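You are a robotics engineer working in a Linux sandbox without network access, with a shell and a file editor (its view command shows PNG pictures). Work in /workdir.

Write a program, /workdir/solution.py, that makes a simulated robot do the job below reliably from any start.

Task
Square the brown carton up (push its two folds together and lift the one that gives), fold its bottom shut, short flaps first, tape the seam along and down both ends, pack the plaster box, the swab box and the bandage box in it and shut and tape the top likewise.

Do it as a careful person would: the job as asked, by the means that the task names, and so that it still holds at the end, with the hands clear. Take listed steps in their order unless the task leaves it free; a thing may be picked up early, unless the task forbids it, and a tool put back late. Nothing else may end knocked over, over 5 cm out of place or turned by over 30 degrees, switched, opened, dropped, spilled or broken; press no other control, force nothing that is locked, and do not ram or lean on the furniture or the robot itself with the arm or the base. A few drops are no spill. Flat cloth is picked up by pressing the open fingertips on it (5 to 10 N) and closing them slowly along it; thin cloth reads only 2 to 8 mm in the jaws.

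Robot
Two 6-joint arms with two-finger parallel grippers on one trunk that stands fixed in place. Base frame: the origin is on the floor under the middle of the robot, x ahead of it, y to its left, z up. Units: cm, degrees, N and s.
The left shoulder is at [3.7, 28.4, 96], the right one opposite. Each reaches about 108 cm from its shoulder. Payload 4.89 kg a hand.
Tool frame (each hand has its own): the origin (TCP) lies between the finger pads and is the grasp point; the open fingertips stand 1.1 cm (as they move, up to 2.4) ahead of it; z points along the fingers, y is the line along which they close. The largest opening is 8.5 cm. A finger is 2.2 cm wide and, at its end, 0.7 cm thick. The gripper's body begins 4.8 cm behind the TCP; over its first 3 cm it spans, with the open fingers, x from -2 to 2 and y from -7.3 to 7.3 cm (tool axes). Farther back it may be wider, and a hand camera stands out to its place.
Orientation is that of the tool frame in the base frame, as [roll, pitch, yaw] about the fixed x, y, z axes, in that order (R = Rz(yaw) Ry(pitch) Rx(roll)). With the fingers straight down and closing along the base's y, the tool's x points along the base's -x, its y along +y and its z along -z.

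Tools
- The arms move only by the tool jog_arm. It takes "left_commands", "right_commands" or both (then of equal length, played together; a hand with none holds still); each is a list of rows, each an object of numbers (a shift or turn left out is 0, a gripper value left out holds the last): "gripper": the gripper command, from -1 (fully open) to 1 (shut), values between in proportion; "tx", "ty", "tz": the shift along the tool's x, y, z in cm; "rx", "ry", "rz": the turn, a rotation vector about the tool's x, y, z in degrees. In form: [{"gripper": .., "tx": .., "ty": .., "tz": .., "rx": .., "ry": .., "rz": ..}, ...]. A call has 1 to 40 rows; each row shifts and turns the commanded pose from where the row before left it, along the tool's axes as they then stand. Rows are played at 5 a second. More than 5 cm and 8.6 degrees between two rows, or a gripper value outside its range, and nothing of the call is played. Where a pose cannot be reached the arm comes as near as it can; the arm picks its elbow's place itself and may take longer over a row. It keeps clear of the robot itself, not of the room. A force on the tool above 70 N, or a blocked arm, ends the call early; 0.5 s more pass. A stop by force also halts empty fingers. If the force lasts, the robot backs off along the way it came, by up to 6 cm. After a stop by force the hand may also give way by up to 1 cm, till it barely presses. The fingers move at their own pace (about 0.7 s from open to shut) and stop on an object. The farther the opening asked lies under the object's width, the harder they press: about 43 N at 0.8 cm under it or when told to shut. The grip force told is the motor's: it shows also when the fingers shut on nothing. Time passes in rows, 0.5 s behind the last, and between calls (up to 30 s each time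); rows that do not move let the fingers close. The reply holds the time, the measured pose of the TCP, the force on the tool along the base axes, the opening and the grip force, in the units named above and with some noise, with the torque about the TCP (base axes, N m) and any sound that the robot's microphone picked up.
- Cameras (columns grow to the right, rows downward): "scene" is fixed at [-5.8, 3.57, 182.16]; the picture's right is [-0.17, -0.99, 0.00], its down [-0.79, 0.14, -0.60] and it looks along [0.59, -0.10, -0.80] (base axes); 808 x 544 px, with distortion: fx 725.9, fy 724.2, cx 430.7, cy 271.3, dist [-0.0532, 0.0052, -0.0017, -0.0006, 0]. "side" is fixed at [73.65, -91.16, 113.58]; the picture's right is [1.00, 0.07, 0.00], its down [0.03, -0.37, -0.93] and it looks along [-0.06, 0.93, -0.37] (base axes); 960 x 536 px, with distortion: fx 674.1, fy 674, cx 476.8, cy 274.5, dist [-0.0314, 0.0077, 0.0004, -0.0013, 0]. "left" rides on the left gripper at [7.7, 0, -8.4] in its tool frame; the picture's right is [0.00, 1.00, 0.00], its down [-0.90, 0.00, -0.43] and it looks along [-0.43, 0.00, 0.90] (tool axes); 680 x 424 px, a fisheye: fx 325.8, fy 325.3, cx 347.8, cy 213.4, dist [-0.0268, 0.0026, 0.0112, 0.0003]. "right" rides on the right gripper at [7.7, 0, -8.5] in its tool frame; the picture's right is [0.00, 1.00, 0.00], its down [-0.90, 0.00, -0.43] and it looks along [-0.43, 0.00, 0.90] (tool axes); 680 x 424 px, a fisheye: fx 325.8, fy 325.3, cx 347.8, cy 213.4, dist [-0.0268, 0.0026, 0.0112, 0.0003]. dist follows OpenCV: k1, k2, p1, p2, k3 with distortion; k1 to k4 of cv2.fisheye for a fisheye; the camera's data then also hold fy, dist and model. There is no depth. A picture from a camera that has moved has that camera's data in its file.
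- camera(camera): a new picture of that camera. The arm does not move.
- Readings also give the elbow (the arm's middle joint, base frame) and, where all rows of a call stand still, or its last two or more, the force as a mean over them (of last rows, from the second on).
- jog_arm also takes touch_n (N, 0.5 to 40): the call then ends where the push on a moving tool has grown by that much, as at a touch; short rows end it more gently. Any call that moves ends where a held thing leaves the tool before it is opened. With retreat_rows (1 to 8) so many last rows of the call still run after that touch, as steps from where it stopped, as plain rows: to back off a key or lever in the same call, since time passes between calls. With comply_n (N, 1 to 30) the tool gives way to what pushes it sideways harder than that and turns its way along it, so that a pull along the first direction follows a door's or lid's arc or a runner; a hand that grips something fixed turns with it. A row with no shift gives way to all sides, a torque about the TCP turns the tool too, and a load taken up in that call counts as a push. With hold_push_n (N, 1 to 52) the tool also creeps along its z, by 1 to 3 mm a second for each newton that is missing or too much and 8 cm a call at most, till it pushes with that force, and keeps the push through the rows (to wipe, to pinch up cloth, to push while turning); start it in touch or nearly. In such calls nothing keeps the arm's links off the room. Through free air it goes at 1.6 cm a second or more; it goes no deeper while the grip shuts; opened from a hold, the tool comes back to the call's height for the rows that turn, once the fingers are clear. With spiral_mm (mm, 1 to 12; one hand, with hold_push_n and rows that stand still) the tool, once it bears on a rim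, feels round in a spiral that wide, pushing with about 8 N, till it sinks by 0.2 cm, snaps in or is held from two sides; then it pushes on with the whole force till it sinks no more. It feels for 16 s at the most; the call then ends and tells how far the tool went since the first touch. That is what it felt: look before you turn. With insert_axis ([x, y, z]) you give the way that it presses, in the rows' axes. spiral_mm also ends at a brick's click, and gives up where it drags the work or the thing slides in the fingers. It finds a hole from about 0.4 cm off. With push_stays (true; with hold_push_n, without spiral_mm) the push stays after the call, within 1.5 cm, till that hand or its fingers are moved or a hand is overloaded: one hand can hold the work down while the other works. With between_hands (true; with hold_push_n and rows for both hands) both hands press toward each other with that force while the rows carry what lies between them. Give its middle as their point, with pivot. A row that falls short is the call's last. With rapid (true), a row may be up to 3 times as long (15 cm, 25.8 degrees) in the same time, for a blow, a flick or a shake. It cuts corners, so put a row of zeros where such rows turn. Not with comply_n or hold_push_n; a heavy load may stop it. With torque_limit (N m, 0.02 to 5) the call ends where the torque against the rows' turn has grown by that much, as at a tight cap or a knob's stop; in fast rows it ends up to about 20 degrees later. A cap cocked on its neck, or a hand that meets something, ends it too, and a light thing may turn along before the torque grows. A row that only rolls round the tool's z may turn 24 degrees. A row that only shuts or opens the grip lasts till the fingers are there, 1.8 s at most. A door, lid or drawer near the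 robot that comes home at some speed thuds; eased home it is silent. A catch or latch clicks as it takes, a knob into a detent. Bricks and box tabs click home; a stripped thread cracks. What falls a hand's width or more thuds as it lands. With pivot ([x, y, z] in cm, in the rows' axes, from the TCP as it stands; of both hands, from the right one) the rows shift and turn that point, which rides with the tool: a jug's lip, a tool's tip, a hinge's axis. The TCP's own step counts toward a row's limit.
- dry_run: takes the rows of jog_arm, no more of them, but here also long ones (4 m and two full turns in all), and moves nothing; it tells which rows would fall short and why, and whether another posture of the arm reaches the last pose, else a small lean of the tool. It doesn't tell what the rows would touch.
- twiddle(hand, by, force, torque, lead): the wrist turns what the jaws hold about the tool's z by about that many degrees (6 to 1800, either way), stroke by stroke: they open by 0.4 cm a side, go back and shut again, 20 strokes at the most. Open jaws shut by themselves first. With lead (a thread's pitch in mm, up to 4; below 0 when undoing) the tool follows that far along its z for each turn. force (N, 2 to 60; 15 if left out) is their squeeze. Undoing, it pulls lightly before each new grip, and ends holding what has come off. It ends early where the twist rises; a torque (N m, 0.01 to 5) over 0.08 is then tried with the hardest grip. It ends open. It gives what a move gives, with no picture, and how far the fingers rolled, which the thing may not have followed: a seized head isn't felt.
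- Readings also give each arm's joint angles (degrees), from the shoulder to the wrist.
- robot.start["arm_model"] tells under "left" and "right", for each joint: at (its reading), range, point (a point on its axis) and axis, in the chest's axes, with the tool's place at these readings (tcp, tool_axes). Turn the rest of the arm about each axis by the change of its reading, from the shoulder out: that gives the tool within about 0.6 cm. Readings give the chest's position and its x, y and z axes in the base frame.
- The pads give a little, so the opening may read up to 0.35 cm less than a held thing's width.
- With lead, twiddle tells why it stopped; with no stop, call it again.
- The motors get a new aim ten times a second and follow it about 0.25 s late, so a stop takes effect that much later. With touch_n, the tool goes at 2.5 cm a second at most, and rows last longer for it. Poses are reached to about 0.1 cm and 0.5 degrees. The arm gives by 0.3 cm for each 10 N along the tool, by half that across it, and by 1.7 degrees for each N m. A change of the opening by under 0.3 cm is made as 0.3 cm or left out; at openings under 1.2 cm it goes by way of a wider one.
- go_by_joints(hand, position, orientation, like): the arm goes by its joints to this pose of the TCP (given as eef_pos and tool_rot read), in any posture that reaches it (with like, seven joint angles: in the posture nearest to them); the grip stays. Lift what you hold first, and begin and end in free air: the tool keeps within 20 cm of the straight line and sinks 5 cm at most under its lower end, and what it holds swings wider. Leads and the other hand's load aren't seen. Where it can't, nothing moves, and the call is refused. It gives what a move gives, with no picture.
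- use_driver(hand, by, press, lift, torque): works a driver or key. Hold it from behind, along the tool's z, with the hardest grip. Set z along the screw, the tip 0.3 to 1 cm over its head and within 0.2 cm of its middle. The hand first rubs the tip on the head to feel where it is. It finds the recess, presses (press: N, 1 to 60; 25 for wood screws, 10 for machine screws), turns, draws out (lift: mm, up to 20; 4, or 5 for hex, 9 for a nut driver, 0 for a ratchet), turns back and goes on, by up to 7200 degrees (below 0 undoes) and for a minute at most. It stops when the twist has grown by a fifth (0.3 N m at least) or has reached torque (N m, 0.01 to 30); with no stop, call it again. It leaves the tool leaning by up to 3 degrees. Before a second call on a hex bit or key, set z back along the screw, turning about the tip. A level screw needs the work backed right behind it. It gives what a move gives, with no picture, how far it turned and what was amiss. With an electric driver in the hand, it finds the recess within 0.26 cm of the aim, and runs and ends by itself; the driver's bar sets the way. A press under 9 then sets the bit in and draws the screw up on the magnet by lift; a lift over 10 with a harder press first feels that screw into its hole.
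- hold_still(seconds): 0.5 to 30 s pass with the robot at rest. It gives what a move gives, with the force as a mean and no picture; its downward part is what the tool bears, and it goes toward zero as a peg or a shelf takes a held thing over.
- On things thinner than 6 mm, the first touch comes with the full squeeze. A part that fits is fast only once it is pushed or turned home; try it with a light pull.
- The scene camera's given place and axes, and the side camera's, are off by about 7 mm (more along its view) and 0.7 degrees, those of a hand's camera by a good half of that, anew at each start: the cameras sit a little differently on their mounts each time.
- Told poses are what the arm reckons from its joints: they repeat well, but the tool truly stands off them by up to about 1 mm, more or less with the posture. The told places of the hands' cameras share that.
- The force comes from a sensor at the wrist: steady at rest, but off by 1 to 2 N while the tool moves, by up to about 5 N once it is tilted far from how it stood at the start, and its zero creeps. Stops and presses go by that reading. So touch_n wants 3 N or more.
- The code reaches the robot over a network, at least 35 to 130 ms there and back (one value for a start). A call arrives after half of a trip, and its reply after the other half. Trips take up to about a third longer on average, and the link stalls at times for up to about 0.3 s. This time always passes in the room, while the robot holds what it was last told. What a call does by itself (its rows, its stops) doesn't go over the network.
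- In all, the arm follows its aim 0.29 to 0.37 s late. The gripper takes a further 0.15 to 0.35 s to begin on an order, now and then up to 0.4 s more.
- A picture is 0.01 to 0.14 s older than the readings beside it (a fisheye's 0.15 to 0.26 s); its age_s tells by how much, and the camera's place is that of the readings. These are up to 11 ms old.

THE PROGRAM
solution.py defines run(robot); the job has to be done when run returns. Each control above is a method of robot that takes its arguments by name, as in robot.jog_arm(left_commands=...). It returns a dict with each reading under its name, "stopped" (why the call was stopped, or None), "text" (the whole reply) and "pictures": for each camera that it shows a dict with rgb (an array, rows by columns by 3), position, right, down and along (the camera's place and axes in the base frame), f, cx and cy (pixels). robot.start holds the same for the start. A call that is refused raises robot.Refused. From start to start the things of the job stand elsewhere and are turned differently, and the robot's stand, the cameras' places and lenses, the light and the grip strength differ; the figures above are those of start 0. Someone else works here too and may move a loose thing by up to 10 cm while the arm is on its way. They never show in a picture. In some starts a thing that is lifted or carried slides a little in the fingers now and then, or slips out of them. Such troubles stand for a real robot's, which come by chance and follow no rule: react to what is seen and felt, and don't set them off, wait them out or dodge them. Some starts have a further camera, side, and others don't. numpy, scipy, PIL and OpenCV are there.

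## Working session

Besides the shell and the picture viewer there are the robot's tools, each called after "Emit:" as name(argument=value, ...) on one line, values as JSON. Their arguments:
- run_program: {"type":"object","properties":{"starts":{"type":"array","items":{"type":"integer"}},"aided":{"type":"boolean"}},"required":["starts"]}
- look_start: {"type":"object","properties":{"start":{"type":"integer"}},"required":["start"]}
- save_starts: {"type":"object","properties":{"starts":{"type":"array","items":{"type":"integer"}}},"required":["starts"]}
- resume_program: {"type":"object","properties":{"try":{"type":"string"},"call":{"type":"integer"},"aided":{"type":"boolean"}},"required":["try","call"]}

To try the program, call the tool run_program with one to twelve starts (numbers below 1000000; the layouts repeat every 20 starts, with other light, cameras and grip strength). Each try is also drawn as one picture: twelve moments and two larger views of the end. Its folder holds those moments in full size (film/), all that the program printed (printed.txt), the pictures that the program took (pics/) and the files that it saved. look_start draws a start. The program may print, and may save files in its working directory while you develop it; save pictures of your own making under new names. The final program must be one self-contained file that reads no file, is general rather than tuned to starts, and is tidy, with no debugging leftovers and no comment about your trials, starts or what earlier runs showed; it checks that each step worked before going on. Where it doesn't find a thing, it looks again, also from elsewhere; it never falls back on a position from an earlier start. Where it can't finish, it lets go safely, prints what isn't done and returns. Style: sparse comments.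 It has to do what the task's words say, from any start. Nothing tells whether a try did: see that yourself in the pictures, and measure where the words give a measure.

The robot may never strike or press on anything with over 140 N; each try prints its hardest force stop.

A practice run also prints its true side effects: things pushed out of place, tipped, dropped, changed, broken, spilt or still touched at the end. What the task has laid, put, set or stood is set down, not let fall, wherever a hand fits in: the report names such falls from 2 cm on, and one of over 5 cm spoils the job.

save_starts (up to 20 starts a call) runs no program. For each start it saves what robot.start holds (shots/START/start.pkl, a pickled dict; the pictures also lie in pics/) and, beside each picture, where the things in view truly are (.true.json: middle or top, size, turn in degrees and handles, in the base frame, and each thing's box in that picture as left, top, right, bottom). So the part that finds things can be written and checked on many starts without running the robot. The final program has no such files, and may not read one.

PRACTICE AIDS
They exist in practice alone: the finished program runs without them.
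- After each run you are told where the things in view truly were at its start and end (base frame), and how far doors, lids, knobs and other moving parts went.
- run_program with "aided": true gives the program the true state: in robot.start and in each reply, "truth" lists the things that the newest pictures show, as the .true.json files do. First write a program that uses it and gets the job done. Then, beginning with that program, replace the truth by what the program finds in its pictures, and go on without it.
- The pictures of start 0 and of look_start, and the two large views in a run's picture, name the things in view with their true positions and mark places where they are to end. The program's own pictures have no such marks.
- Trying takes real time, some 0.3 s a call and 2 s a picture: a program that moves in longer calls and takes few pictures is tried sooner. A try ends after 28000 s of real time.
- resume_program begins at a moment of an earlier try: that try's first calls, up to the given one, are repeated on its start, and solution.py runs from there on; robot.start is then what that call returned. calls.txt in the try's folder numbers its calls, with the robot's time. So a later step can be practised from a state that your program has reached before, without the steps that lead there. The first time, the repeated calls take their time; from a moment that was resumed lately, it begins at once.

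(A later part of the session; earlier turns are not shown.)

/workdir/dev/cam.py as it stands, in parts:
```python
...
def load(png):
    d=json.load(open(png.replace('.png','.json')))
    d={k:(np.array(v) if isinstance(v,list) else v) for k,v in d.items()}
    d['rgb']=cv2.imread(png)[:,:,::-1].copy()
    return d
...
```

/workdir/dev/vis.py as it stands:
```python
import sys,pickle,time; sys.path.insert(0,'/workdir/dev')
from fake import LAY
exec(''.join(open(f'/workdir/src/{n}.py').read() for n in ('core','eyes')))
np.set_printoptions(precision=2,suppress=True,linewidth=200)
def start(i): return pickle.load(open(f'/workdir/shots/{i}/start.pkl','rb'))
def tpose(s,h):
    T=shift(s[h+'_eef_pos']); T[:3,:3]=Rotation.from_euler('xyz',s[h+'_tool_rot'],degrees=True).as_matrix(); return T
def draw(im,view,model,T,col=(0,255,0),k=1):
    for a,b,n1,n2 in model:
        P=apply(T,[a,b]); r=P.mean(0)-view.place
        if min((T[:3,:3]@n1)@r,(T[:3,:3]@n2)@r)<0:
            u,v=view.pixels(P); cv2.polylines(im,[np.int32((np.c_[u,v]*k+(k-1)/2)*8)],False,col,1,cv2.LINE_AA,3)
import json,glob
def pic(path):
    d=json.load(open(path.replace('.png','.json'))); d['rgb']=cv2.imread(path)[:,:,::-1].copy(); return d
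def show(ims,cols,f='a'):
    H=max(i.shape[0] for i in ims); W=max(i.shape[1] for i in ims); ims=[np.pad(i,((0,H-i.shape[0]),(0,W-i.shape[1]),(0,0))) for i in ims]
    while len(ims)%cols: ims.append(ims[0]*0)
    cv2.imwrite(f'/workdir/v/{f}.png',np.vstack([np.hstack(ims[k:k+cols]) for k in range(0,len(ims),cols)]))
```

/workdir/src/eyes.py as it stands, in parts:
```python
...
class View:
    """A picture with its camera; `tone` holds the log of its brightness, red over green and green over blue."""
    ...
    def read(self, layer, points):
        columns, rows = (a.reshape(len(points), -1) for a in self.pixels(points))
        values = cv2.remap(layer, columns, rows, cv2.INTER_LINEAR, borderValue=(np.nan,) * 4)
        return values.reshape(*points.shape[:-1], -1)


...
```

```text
truly, at the start (base frame, cm): brown carton middle [71.5, -13.7, 72.2], turned -40.0 degrees; plaster box middle [43.4, 11.0, 73.6], turned -46.0 degrees; brown carton inside top [68.8, -16.9, 79.8], turned -40.0 degrees; swab box middle [49.1, 19.6, 73.9], turned -16.0 degrees; bandage box middle [57.9, 26.6, 73.8], turned 175.0 degrees; brown carton left bottom flap middle [63.5, -17.7, 72.8], turned to 0.0 degrees (shut 90.0, open 0.0); brown carton front bottom flap middle [65.9, -20.3, 72.2], turned to 0.0 degrees (shut 90.0, open 0.0); brown carton left wall middle [68.8, -11.4, 72.8], turned to 2.0 degrees (shut 90.0, open 0.0); brown carton back bottom flap middle [77.4, -29.9, 73.1], turned to 0.0 degrees (shut 90.0, open 0.0); brown carton right bottom flap middle [80.3, -31.9, 72.4], turned to -0.0 degrees (shut 90.0, open 0.0); brown carton left top flap middle [74.1, -5.1, 72.8], turned to 0.0 degrees (shut 90.0, open 0.0); brown carton back wall middle [82.9, -23.3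, 73.1], turned to 178.0 degrees (shut 90.0, open 0.0); brown carton front top flap middle [77.1, -7.1, 72.2], turned to 0.0 degrees (shut 90.0, open 0.0); brown carton right wall middle [85.6, -25.6, 72.4], turned to 2.0 degrees (shut 90.0, open 0.0); carton leaflet middle [91.9, 6.0, 85.3], turned -45.0 degrees; call unit cover middle [56.4, 15.8, 53.2], turned -45.0 degrees
truly, at the end (base frame, cm): brown carton middle [71.5, -13.7, 72.2], turned -40.0 degrees; plaster box middle [43.4, 11.0, 73.6], turned -46.0 degrees; brown carton inside top [68.8, -16.9, 79.8], turned -40.0 degrees; swab box middle [49.1, 19.6, 73.9], turned -16.0 degrees; bandage box middle [57.9, 26.6, 73.8], turned 175.0 degrees; brown carton back bottom flap middle [77.4, -29.9, 73.1], turned to 0.0 degrees (shut 90.0, open 0.0); brown carton right bottom flap middle [80.3, -31.9, 72.4], turned to -0.0 degrees (shut 90.0, open 0.0); brown carton back wall middle [82.9, -23.3, 73.1], turned to 178.0 degrees (shut 90.0, open 0.0); brown carton left wall middle [68.8, -11.4, 72.8], turned to 2.0 degrees (shut 90.0, open 0.0); brown carton left bottom flap middle [63.5, -17.7, 72.8], turned to 0.0 degrees (shut 90.0, open 0.0); brown carton left top flap middle [74.1, -5.1, 72.8], turned to 0.0 degrees (shut 90.0, open 0.0); brown carton front bottom flap middle [65.9, -20.3, 72.2], turned to 0.0 degrees (shut 90.0, open 0.0); brown carton back top flap middle [88.5, -16.7, 73.1], turned to 0.0 degrees (shut 90.0, open 0.0); red tape gun middle [100.3, -29.6, 74.9], turned 36.0 degrees; brown carton front top flap middle [77.1, -7.1, 72.2], turned to 0.0 degrees (shut 90.0, open 0.0); carton leaflet middle [91.9, 6.0, 85.3], turned -45.0 degrees
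truly, parts that move: brown carton left bottom flap turns from 90 (shut) to 0 (open) degrees: 0 at the start, 0 to 0 on the way, 0 at the end; brown carton front bottom flap turns from 90 (shut) to 0 (open) degrees: 0 at the start, 0 to 0 on the way, 0 at the end; brown carton left wall turns from 90 (shut) to 0 (open) degrees: 2 at the start, 2 to 2 on the way, 2 at the end; brown carton back bottom flap turns from 90 (shut) to 0 (open) degrees: 0 at the start, 0 to 0 on the way, 0 at the end; brown carton right bottom flap turns from 90 (shut) to 0 (open) degrees: -0 at the start, -0 to -0 on the way, -0 at the end; brown carton left top flap turns from 90 (shut) to 0 (open) degrees: 0 at the start, 0 to 0 on the way, 0 at the end; brown carton back wall turns from 90 (shut) to 0 (open) degrees: 178 at the start, 178 to 178 on the way, 178 at the end; brown carton front top flap turns from 90 (shut) to 0 (open) degrees: 0 at the start, 0 to 0 on the way, 0 at the end
[84.51 -0.91 72.  ] -44.999999999999986 0.6286688509995375 {'right': (array([-0.27, -0.03,  0.07]), np.float64(0.5470030042860243)), 'left': (array([ 0.15, -0.23,  0.46]), np.float64(0.5464884969923232))}
plan look 1.0 {'left': (5, 10, 0), 'right': (5, 25, 0)}
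plan look 1.0 {'left': (40, 10, 0), 'right': (40, 25, 0)}

start 9: the program ran to its end; ended at 9 s after 6 calls; force stops 0; side effects: none; picture: runs/038_start9/film.png
truly, at the start (base frame, cm): brown carton middle [75.0, -13.7, 72.2], turned -35.0 degrees; plaster box middle [48.2, 4.8, 73.6], turned -97.0 degrees; brown carton inside top [72.6, -17.2, 79.8], turned -35.0 degrees; swab box middle [58.9, 9.9, 73.9], turned -44.0 degrees; bandage box middle [69.1, 14.5, 73.8], turned -7.0 degrees; brown carton left bottom flap middle [67.4, -18.4, 72.8], turned to 0.0 degrees (shut 90.0, open 0.0); brown carton front bottom flap middle [70.0, -20.8, 72.2], turned to 0.0 degrees (shut 90.0, open 0.0); brown carton back bottom flap middle [82.3, -29.4, 73.1], turned to 0.0 degrees (shut 90.0, open 0.0); brown carton left wall middle [72.1, -11.7, 72.8], turned to 2.0 degrees (shut 90.0, open 0.0); brown carton right bottom flap middle [85.4, -31.1, 72.4], turned to -0.0 degrees (shut 90.0, open 0.0); brown carton back wall middle [87.2, -22.3, 73.1], turned to 178.0 degrees (shut 90.0, open 0.0); brown carton left top flap middle [76.9, -5.0, 72.8], turned to 0.0 degrees (shut 90.0, open 0.0); brown carton right wall middle [90.1, -24.4, 72.4], turned to 2.0 degrees (shut 90.0, open 0.0); brown carton front top flap middle [80.0, -6.7, 72.2], turned to 0.0 degrees (shut 90.0, open 0.0)
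truly, at the end (base frame, cm): brown carton middle [75.0, -13.7, 72.2], turned -35.0 degrees; plaster box middle [48.2, 4.8, 73.6], turned -97.0 degrees; brown carton inside top [72.6, -17.2, 79.8], turned -35.0 degrees; swab box middle [58.9, 9.9, 73.9], turned -44.0 degrees; bandage box middle [69.1, 14.5, 73.8], turned -7.0 degrees; brown carton left wall middle [72.1, -11.7, 72.8], turned to 2.0 degrees (shut 90.0, open 0.0); brown carton left bottom flap middle [67.4, -18.4, 72.8], turned to 0.0 degrees (shut 90.0, open 0.0); brown carton back bottom flap middle [82.3, -29.4, 73.1], turned to 0.0 degrees (shut 90.0, open 0.0); brown carton right bottom flap middle [85.4, -31.1, 72.4], turned to -0.0 degrees (shut 90.0, open 0.0); brown carton left top flap middle [76.9, -5.0, 72.8], turned to 0.0 degrees (shut 90.0, open 0.0); brown carton front bottom flap middle [70.0, -20.8, 72.2], turned to 0.0 degrees (shut 90.0, open 0.0); brown carton front top flap middle [80.0, -6.7, 72.2], turned to 0.0 degrees (shut 90.0, open 0.0); brown carton right wall middle [90.1, -24.4, 72.4], turned to 2.0 degrees (shut 90.0, open 0.0); brown carton back wall middle [87.2, -22.3, 73.1], turned to 178.0 degrees (shut 90.0, open 0.0); brown carton right top flap middle [94.9, -17.6, 72.4], turned to -0.0 degrees (shut 90.0, open 0.0); brown carton back top flap middle [92.2, -15.3, 73.1], turned to 0.0 degrees (shut 90.0, open 0.0)
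truly, parts that move: brown carton left bottom flap turns from 90 (shut) to 0 (open) degrees: 0 at the start, 0 to 0 on the way, 0 at the end; brown carton front bottom flap turns from 90 (shut) to 0 (open) degrees: 0 at the start, 0 to 0 on the way, 0 at the end; brown carton back bottom flap turns from 90 (shut) to 0 (open) degrees: 0 at the start, 0 to 0 on the way, 0 at the end; brown carton left wall turns from 90 (shut) to 0 (open) degrees: 2 at the start, 2 to 2 on the way, 2 at the end; brown carton right bottom flap turns from 90 (shut) to 0 (open) degrees: -0 at the start, -0 to -0 on the way, -0 at the end; brown carton back wall turns from 90 (shut) to 0 (open) degrees: 178 at the start, 178 to 178 on the way, 178 at the end; brown carton left top flap turns from 90 (shut) to 0 (open) degrees: 0 at the start, 0 to 0 on the way, 0 at the end; brown carton right wall turns from 90 (shut) to 0 (open) degrees: 2 at the start, 2 to 2 on the way, 2 at the end
[92.02 -7.26 72.  ] -45.49999999999999 0.601822187503179 {'right': (array([ 0.12, -0.36,  0.28]), np.float64(0.5316975911458334)), 'left': (array([0.07, 0.  , 0.62]), np.float64(0.5555497805277506))}
plan look 1.0 {'left': (5, 10, 0), 'right': (5, 25, 45)}
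plan look 1.0 {'left': (40, 10, 0), 'right': (40, 25, 45)}
```

```bash
cd /workdir; ls runs | tail -11; ls runs/038*
```

```text
037_start13
038_start0
038_start1
038_start2
038_start3
038_start4
038_start5
038_start6
038_start7
038_start8
038_start9
runs/038_start0:
calls.txt
film
film.png
pics
printed.txt
solution.py
view_000.pkl
view_001.pkl
view_002.pkl
view_003.pkl
view_004.pkl
view_005.pkl
view_006.pkl
view_007.pkl

runs/038_start1:
calls.txt
film
film.png
pics
printed.txt
solution.py
view_000.pkl
view_001.pkl
view_002.pkl
view_003.pkl
view_004.pkl
view_005.pkl
view_006.pkl
view_007.pkl

runs/038_start2:
calls.txt
film
film.png
pics
printed.txt
solution.py
view_000.pkl
view_001.pkl
view_002.pkl
view_003.pkl
view_004.pkl
view_005.pkl
view_006.pkl
view_007.pkl

runs/038_start3:
calls.txt
film
film.png
pics
printed.txt
solution.py
view_000.pkl
view_001.pkl
view_002.pkl
view_003.pkl
view_004.pkl
view_005.pkl
view_006.pkl
view_007.pkl

runs/038_start4:
calls.txt
film
film.png
pics
printed.txt
solution.py
view_000.pkl
view_001.pkl
view_002.pkl
view_003.pkl
view_004.pkl
view_005.pkl
view_006.pkl
view_007.pkl

runs/038_start5:
calls.txt
film
film.png
pics
printed.txt
solution.py
view_000.pkl
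view_001.pkl
view_002.pkl
view_003.pkl
view_004.pkl
view_005.pkl
view_006.pkl
view_007.pkl

runs/038_start6:
calls.txt
film
film.png
pics
printed.txt
solution.py
view_000.pkl
view_001.pkl
view_002.pkl
view_003.pkl
view_004.pkl
view_005.pkl
view_006.pkl
view_007.pkl

runs/038_start7:
calls.txt
film
film.png
pics
printed.txt
solution.py
view_000.pkl
view_001.pkl
view_002.pkl
view_003.pkl
view_004.pkl
view_005.pkl
view_006.pkl
view_007.pkl

runs/038_start8:
calls.txt
film
film.png
pics
printed.txt
solution.py
view_000.pkl
view_001.pkl
view_002.pkl
view_003.pkl
view_004.pkl
view_005.pkl
view_006.pkl
view_007.pkl

runs/038_start9:
calls.txt
film
film.png
pics
printed.txt
solution.py
view_000.pkl
view_001.pkl
view_002.pkl
view_003.pkl
view_004.pkl
view_005.pkl
view_006.pkl
view_007.pkl
```

```bash
cd /workdir
cat >> dev/vis.py <<'E'
def rec(f):
    d=pickle.load(open(f,'rb')); v=View(d['picture']); v.place=d['place']; v.hidden=np.unpackbits(d['hidden'])[:v.hidden.size].reshape(v.hidden.shape)>0
    v.bgr=d['picture']['rgb'][:,:,::-1].copy(); v.d=d; t=d['truth'] or []; v.truth={x['name']:x for x in (t.get('things',t) if isinstance(t,dict) else t)}; return v
def recs(run): return [rec(f) for f in sorted(glob.glob(f'/workdir/runs/{run}/view_*.pkl'))]
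def shade(v):
    im=v.bgr.copy(); cs,_=cv2.findContours(np.uint8(v.hidden),cv2.RETR_LIST,cv2.CHAIN_APPROX_NONE); cv2.drawContours(im,cs,-1,(255,0,255),1); return im
E
python3 - <<'E'
exec(open('/workdir/dev/vis.py').read())
ims=[]
for i in (1,3,9):
    ims+=[cv2.resize(shade(v),None,fx=.5,fy=.5,interpolation=cv2.INTER_AREA) for v in recs(f'038_start{i}')[-4:]]
show(ims,4)
E
```

```text
(no output)
```

View /workdir/v/a.png

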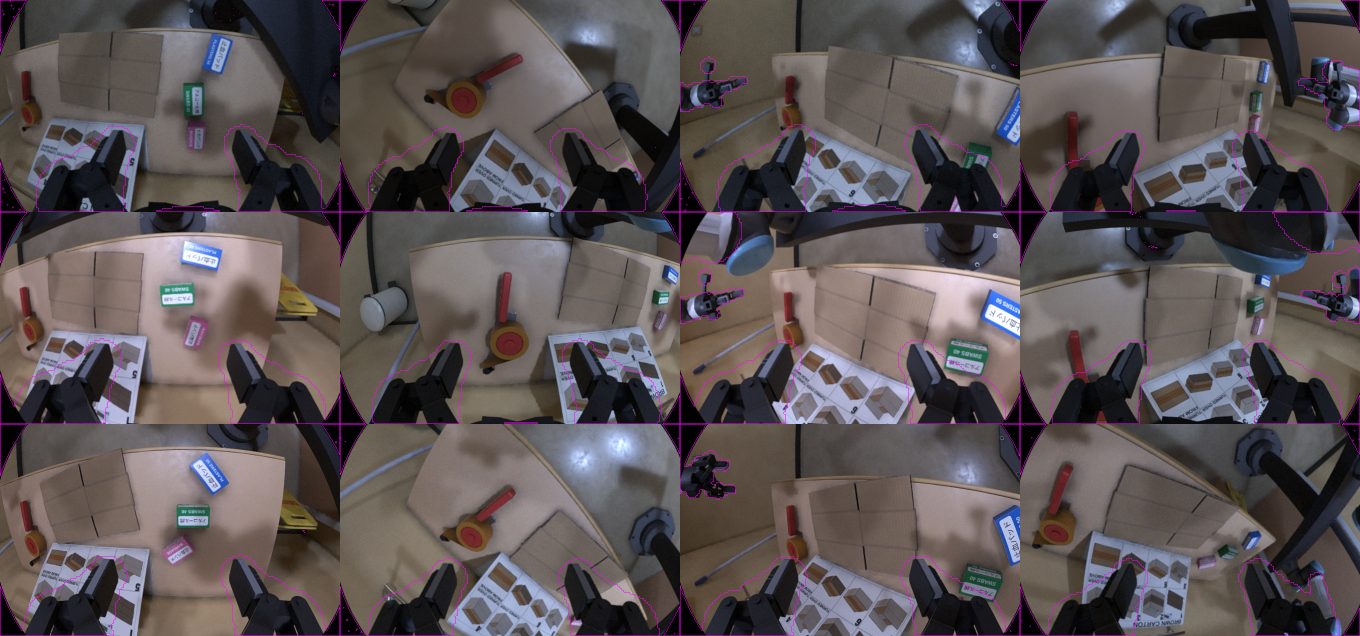

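```bash
cd /workdir && wc -l src/*.py dev/* && cat mk.sh
```

```text
   341 src/core.py
    81 src/dev.py
   221 src/eyes.py
     2 src/lay.py
   376 src/steps.py
    27 src/t1.py
    23 src/t2.py
    46 src/t3.py
    12 src/t4.py
    11 src/t5.py
    70 dev/arm.py
    84 dev/base0.py
    44 dev/cam.py
     9 dev/crop.py
    27 dev/e1.py
    36 dev/e2.py
    30 dev/e3.py
    22 dev/e4.py
    29 dev/fake.py
    35 dev/kin.py
    16 dev/mont.py
    13 dev/ortho.py
     9 dev/pick.py
     3 dev/show.sh
    19 dev/sim.py
   131 dev/steps_old.py
   345 dev/steps_pinch.py
    25 dev/vis.py
    29 dev/why.py
  2116 total
#!/bin/bash
cd /workdir; cat $(for n in "$@"; do echo src/$n.py; done) > solution.py
```

```bash
cd /workdir && cat src/core.py
```

```text
"""Squares a flat carton up, shuts and tapes its bottom, packs three boxes and shuts and tapes its top."""
import itertools
import re
from functools import partial

import cv2
import numpy as np
from numpy.linalg import inv, norm
from scipy.spatial.transform import Rotation

X, Y, Z = np.eye(3)
HANDS = ('left', 'right')
SIGN = {'left': -1, 'right': 1}


class Failed(Exception):
    """A step did not work."""


# ---------------------------------------------------------------- geometry

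def sin(a):
    return np.sin(np.radians(a))


def cos(a):
    return np.cos(np.radians(a))


def unit(v):
    return np.asarray(v, float) / norm(v)


def wrap(a, period=360):
    return (a + period / 2) % period - period / 2


def shift(*v):
    T = np.eye(4)
    T[:3, 3] = v[0] if len(v) == 1 else v
    return T


def spin(axis, angle=1.0):
    T = np.eye(4)
    T[:3, :3] = Rotation.from_rotvec(np.asarray(axis, float) * angle, degrees=True).as_matrix()
    return T


def turn_of(T):
    return Rotation.from_matrix(T[:3, :3]).as_rotvec(degrees=True)


def apply(T, points):
    return np.asarray(points, float) @ T[:3, :3].T + T[:3, 3]


def flat(x, y, z, yaw):
    return shift(x, y, z) @ spin(Z, yaw)


def yaw_of(T):
    return np.degrees(np.arctan2(T[1, 0], T[0, 0]))


def tool(along, camera_side, at, point=(0, 0, 0)):
    """The hand's pose with its fingers `along` and its own `point` lying `at`."""
    z = unit(along)
    y = unit(np.cross(z, camera_side))
    T = np.eye(4)
    T[:3, :3] = np.column_stack([np.cross(y, z), y, z])
    T[:3, 3] = np.asarray(at, float) - T[:3, :3] @ point
    return T


def between(A, B, t):
    T = A @ spin(turn_of(inv(A) @ B), t)
    T[:3, 3] = A[:3, 3] + t * (B[:3, 3] - A[:3, 3])
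    return T


def leaning(x, y=0):
    """The way of fingers that point down from a hand leaning by these angles toward x and y."""
    return -unit([np.tan(np.radians(x)), np.tan(np.radians(y)), 1])


def press(along, camera_side, points, at, normal):
    """The hand's pose with the foremost of its `points` lying `at` a face with this normal."""
    R = tool(along, camera_side, (0, 0, 0))
    points = apply(R, points)
    depth = points @ normal
    weights = np.exp((depth.min() - depth) / 0.3)
    point = weights @ points / weights.sum()
    return shift(at - point + normal * (point @ normal - depth.min())) @ R


def fingertips(gap, sides=(-1, 1)):
    return [(x, s * (gap / 2 + y), tip(gap)) for x in (-1.1, 1.1) for y in (0, 0.7) for s in sides]


def tip(gap):
    """How far the fingertips stand ahead of the TCP at this opening."""
    return np.sqrt(5.72 ** 2 - (gap / 2 - 0.55) ** 2) - 3.26


def block(T, size):
    return inv(T), np.asarray(size, float) / 2


def clearance(centres, radii, blocks):
    """For each pose, the least distance of its balls from the blocks."""
    least = np.full(len(centres), 50.0)
    for T, half in blocks:
        d = np.abs(apply(T, centres)) - half
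        d = norm(np.maximum(d, 0), axis=-1) + np.minimum(d.max(-1), 0)
        least = np.minimum(least, (d - radii).min(1))
    return least


# ---------------------------------------------------------------- arms

UPPER, FORE, SIDE, WRIST, HAND = 42.5, 39.2, 13.4, 10.0, 24.2
SHOULDER = {h: np.array([6.0, -42.0 * s, 96.0]) for h, s in SIGN.items()}
BEAM = block(shift(0, 0, 40), (32, 112, 80))
PALM = np.array([(0, 0, -14, 4), (8, 0, -10.2, 2.8), (-3.8, 0, -10.5, 2.3), (0, 0, -8, 3),
                 (0, 5.4, -8, 2), (0, -5.4, -8, 2)])
FINGERS = np.array([(0, y, z, r) for y in (-3.5, 0, 3.5) for z, r in ((0.5, 1.8), (-3.5, 2.4))])


class Posture:
    """An arm at each of some poses: joint angles, balls that enclose it, and its ease (1 good, 0 at a limit)."""

    def __init__(self, hand, poses, extra=()):
        poses = np.asarray(poses)
        s, x, z = SIGN[hand], poses[:, :3, 0], poses[:, :3, 2]
        wrist = poses[:, :3, 3] - HAND * z - SHOULDER[hand]
        radius = np.maximum(norm(wrist[:, :2], axis=1), SIDE + 0.1)
        pan = np.arctan2(wrist[:, 1], wrist[:, 0]) - s * np.arcsin(SIDE / radius)
        out = np.stack([np.cos(pan), np.sin(pan), 0 * pan], 1)
        across = np.cross(Z, out)
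        bend = np.arccos(np.clip(s * (z * across).sum(1), -1, 1))
        pitch = np.arctan2(-(z * out).sum(1), -z[:, 2])
        link = np.cos(pitch)[:, None] * out - np.sin(pitch)[:, None] * Z
        end = wrist - WRIST * link - s * SIDE * across
        length = norm(end, axis=1)
        elbow = np.arccos(np.clip((length ** 2 - UPPER ** 2 - FORE ** 2) / (2 * UPPER * FORE), -1, 1))
        lift = (np.arctan2((end * out).sum(1), end[:, 2])
                - np.arctan2(FORE * np.sin(elbow), UPPER + FORE * np.cos(elbow)))
        roll = s * np.arctan2((np.cross(-link, x) * z).sum(1), -(link * x).sum(1))
        q = np.degrees(np.stack([pan, lift, elbow, lift + elbow - pitch, bend, np.unwrap(roll)], 1))
        self.q = q
        self.ease = np.min([(UPPER + FORE - 0.3 - length) / 3, (radius - 22) / 8, (160 - q[:, 2]) / 12,
                            (268 - q[:, 3]) / 15, (q[:, 3] + 10) / 20, (80 - np.abs(q[:, 4] - 90)) / 15,
                            (172 - np.abs(q[:, 5])) / 10], 0)
        joint = UPPER * (np.sin(lift)[:, None] * out + np.cos(lift)[:, None] * Z)
        balls = [(s * 13.8 * across + joint * t, 6) for t in np.linspace(0.2, 1, 6)]
        balls += [(joint + (end - joint) * t, 5.8 - 1.3 * t) for t in np.linspace(0, 1, 8)]
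        balls += [(end + s * SIDE * across * t, 4.6) for t in (0.5, 1)]
        balls += [(wrist + link * t, 4.6) for t in (-12.5, -5)] + [(wrist + z * t, 4.6) for t in (-2.5, 0, 5)]
        own = np.vstack([PALM, *extra])
        self.centres = np.concatenate([np.stack([c for c, _ in balls], 1) + SHOULDER[hand],
                                       np.einsum('nij,kj->nki', poses[:, :3, :3], own[:, :3]) + poses[:, None, :3, 3]], 1)
        self.radii = np.concatenate([[r for _, r in balls], own[:, 3]])

    def room(self, blocks):
        return clearance(self.centres, self.radii, blocks)

    def apart(self, other):
        d = norm(self.centres[:, 6:, None] - other.centres[:, None, 6:], axis=-1)
        return (d - self.radii[6:, None] - other.radii[6:]).min((1, 2))

    def merit(self, blocks):
        return min(1.0, self.ease.min(), self.room(blocks).min() / 3)


def choose(options, blocks, extra=None, keep=12):
    """Of each hand's options (cost, poses, note) those that go best together; gives the merit and the notes."""
    ranked = []
    for hand, some in options.items():
        rated = []
        for cost, poses, note in some:
            posture = Posture(hand, poses, (extra or {}).get(hand, ()))
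            rated.append((posture.merit(blocks), cost, posture, note))
        ranked.append(sorted(rated, key=lambda r: r[1] - r[0])[:keep])
    best = None
    for picks in itertools.product(*ranked):
        merit, cost = min(p[0] for p in picks), sum(p[1] for p in picks)
        if best and merit - cost <= best[0]:
            continue
        if len(picks) == 2:
            merit = min(merit, (picks[0][2].apart(picks[1][2]).min() - 1) / 4)
        if not best or merit - cost > best[0]:
            best = merit - cost, merit, {h: p[3] for h, p in zip(options, picks)}
    return best[1:]


def swing(hand, A, B, n, before=(), after=()):
    """Poses from A to B, between those before and after, that roll the wrist the way its joint allows."""
    axis = np.cross(A[:3, 2], B[:3, 2])
    tilt = axis / max(norm(axis), 1e-9) * np.degrees(np.arctan2(norm(axis), A[:3, 2] @ B[:3, 2]))
    roll = turn_of(inv(spin(tilt) @ A) @ B)[2]
    times = np.linspace(0, 1, n + 1)

    def path(by):
        poses = np.array([spin(tilt, t) @ A @ spin(Z, by * t) for t in times])
        poses[:, :3, 3] = A[:3, 3] + times[:, None] * (B[:3, 3] - A[:3, 3])
        return [*before, *poses, *after]

    poses = path(roll)
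    last = Posture(hand, poses).q[-1, 5]
    if abs(last) > 180:
        poses = path(roll - 360 * np.sign(last) * SIGN[hand])
    return poses[1:]


class Arms:
    def __init__(self, robot):
        self.robot = robot
        self.last = dict(robot.start)
        self.aim = {h: self.pose(h) for h in HANDS}
        self.load = {h: () for h in HANDS}
        self.holding = set()
        self.heard = []

    def pose(self, hand):
        T = shift(self.last[hand + '_eef_pos'])
        T[:3, :3] = Rotation.from_euler('xyz', self.last[hand + '_tool_rot'], degrees=True).as_matrix()
        return T

    def force(self, hand):
        return np.array(self.last[hand + '_ft_force'], float)

    def gap(self, hand):
        return self.last[hand + '_finger_gap']

    def settle(self, *hands):
        for h in hands or HANDS:
            self.aim[h] = self.pose(h)

    def move(self, paths, step=3.0, turn=7.0, gap=None, rest=0, **options):
        """Takes the hands through their poses together; gives the reason if the move was cut short."""
        paths = {h: [self.aim[h], *np.reshape(p, (-1, 4, 4))] for h, p in paths.items()}
        rows = {h: [] for h in paths}
        for k in range(1, max(map(len, paths.values()))):
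            legs = {h: (p[min(k - 1, len(p) - 1)], p[min(k, len(p) - 1)]) for h, p in paths.items()}
            n = max(max(norm(B[:3, 3] - A[:3, 3]) / step, norm(turn_of(inv(A) @ B)) / turn) for A, B in legs.values())
            n = max(1, int(np.ceil(n - 1e-6)))
            for h, (A, B) in legs.items():
                rows[h] += [between(A, B, i / n) for i in range(1, n + 1)]
        for h in rows:
            rows[h] += [rows[h][-1]] * rest
        for first in range(0, max(map(len, rows.values())), 40):
            commands = {}
            for h in rows:
                commands[h + '_commands'] = []
                for T in rows[h][first:first + 40]:
                    D, self.aim[h] = inv(self.aim[h]) @ T, T
                    row = dict(zip(('tx', 'ty', 'tz', 'rx', 'ry', 'rz'), map(float, [*D[:3, 3], *turn_of(D)])))
                    if gap is not None:
                        row['gripper'] = float(np.clip(1 - (gap[h] if isinstance(gap, dict) else gap) / 4.25, -1, 1))
                    commands[h + '_commands'].append(row)
            reply = self.robot.jog_arm(**commands, **options)
            self.last.update(reply)
            self.heard += re.findall(r'\w+', ''.join(re.findall(r'heard: (.*)', reply['text'])))
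            trouble = reply['stopped'] or ('out of reach' if 'out of reach' in reply['text'] else None)
            if trouble:
                self.settle(*rows)
                if 'left the tool' in trouble and not any(h + ' hand' in trouble for h in self.holding):
                    row = first + int(re.search(r'row (\d+)', trouble).group(1)) - 1
                    return self.move({h: r[row:] or r[-1:] for h, r in rows.items()}, step, turn, gap, **options)
                return trouble
        return None

    def go(self, paths, **how):
        trouble = self.move(paths, **how)
        if trouble:
            raise Failed(trouble)

    def bear(self, hand, force):
        """Presses straight down, and keeps doing so while the other hand works."""
        down = -self.aim[hand][2, :3]
        self.go({hand: self.aim[hand]}, rest=5, hold_push_n=force, insert_axis=down.tolist(), push_stays=True)
        self.settle(hand)

    def grip(self, gap, *hands):
        self.move({h: self.aim[h] for h in hands}, gap=gap, rest=4)

    def take(self, gap, *hands):
        self.grip(gap, *hands)
        self.holding |= set(hands)

    def release(self, gap, *hands):
        self.holding -= set(hands)
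        self.load.update({h: () for h in hands})
        self.grip(gap, *hands)

    def back_off(self, by, *hands, **how):
        self.settle(*hands)
        self.go({h: self.aim[h] @ shift(0, 0, -by) for h in hands}, **how)

    def route(self, start, goals, blocks):
        """The hands' paths through free air, by way of places high enough to clear the blocks and each other."""
        ends = {h: (start[h], goals.get(h, start[h])) for h in HANDS}
        best = None
        for rise, draw in ((0, 0), (6, 0), (12, 0), (12, 8), (20, 8), (20, 16), (30, 12), (30, 24)):
            paths = {}
            for h, (A, B) in ends.items():
                if h not in goals:
                    paths[h] = [A] * 18
                    continue
                top = max(A[2, 3], B[2, 3], min(A[2, 3], B[2, 3]) + rise) if rise else 0
                over = []
                for T in (A, B):
                    home = unit((SHOULDER[h] - T[:3, 3]) * (1, 1, 0)) * draw
                    over.append(shift(home + Z * max(0, top - T[2, 3])) @ T)
                paths[h] = swing(h, *over, 12, [between(A, over[0], t) for t in (0, 0.3, 0.6)],
                                 [between(over[1], B, t) for t in (0.4, 0.7, 1)])
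            postures = {h: Posture(h, [ends[h][0], *paths[h]], (FINGERS, *self.load[h])) for h in HANDS}
            measures = [(postures['left'].apart(postures['right']) - 1) / 4]
            for h in goals:
                measures += [postures[h].ease, postures[h].room(blocks) / 3]
            worst = min(m.min() - min(1, m[0], m[-1]) for m in measures) - rise / 300 - draw / 300
            if not best or worst > best[0]:
                best = worst, {h: paths[h] for h in goals}
        return best

    def travel(self, goals, blocks, gap=None, step=4.0):
        self.settle(*goals)
        worst, paths = self.route(self.aim, goals, blocks)
        stages = [paths]
        if len(goals) == 2 and worst < -0.3:
            for order in (HANDS, HANDS[::-1]):
                a = self.route(self.aim, {order[0]: goals[order[0]]}, blocks)
                b = self.route({**self.aim, order[0]: goals[order[0]]}, {order[1]: goals[order[1]]}, blocks)
                if min(a[0], b[0]) > worst:
                    worst, stages = min(a[0], b[0]), [a[1], b[1]]
        note('route', round(worst, 2)) if worst < -0.25 else None
        for paths in stages:
            moved = [k for k in range(18) if any(
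                not np.allclose(p[k], p[k - 1] if k else self.aim[h], atol=1e-3) for h, p in paths.items())]
            self.go({h: [p[k] for k in moved or [0]] for h, p in paths.items()}, step=step, turn=8.3, gap=gap, rest=1)
```

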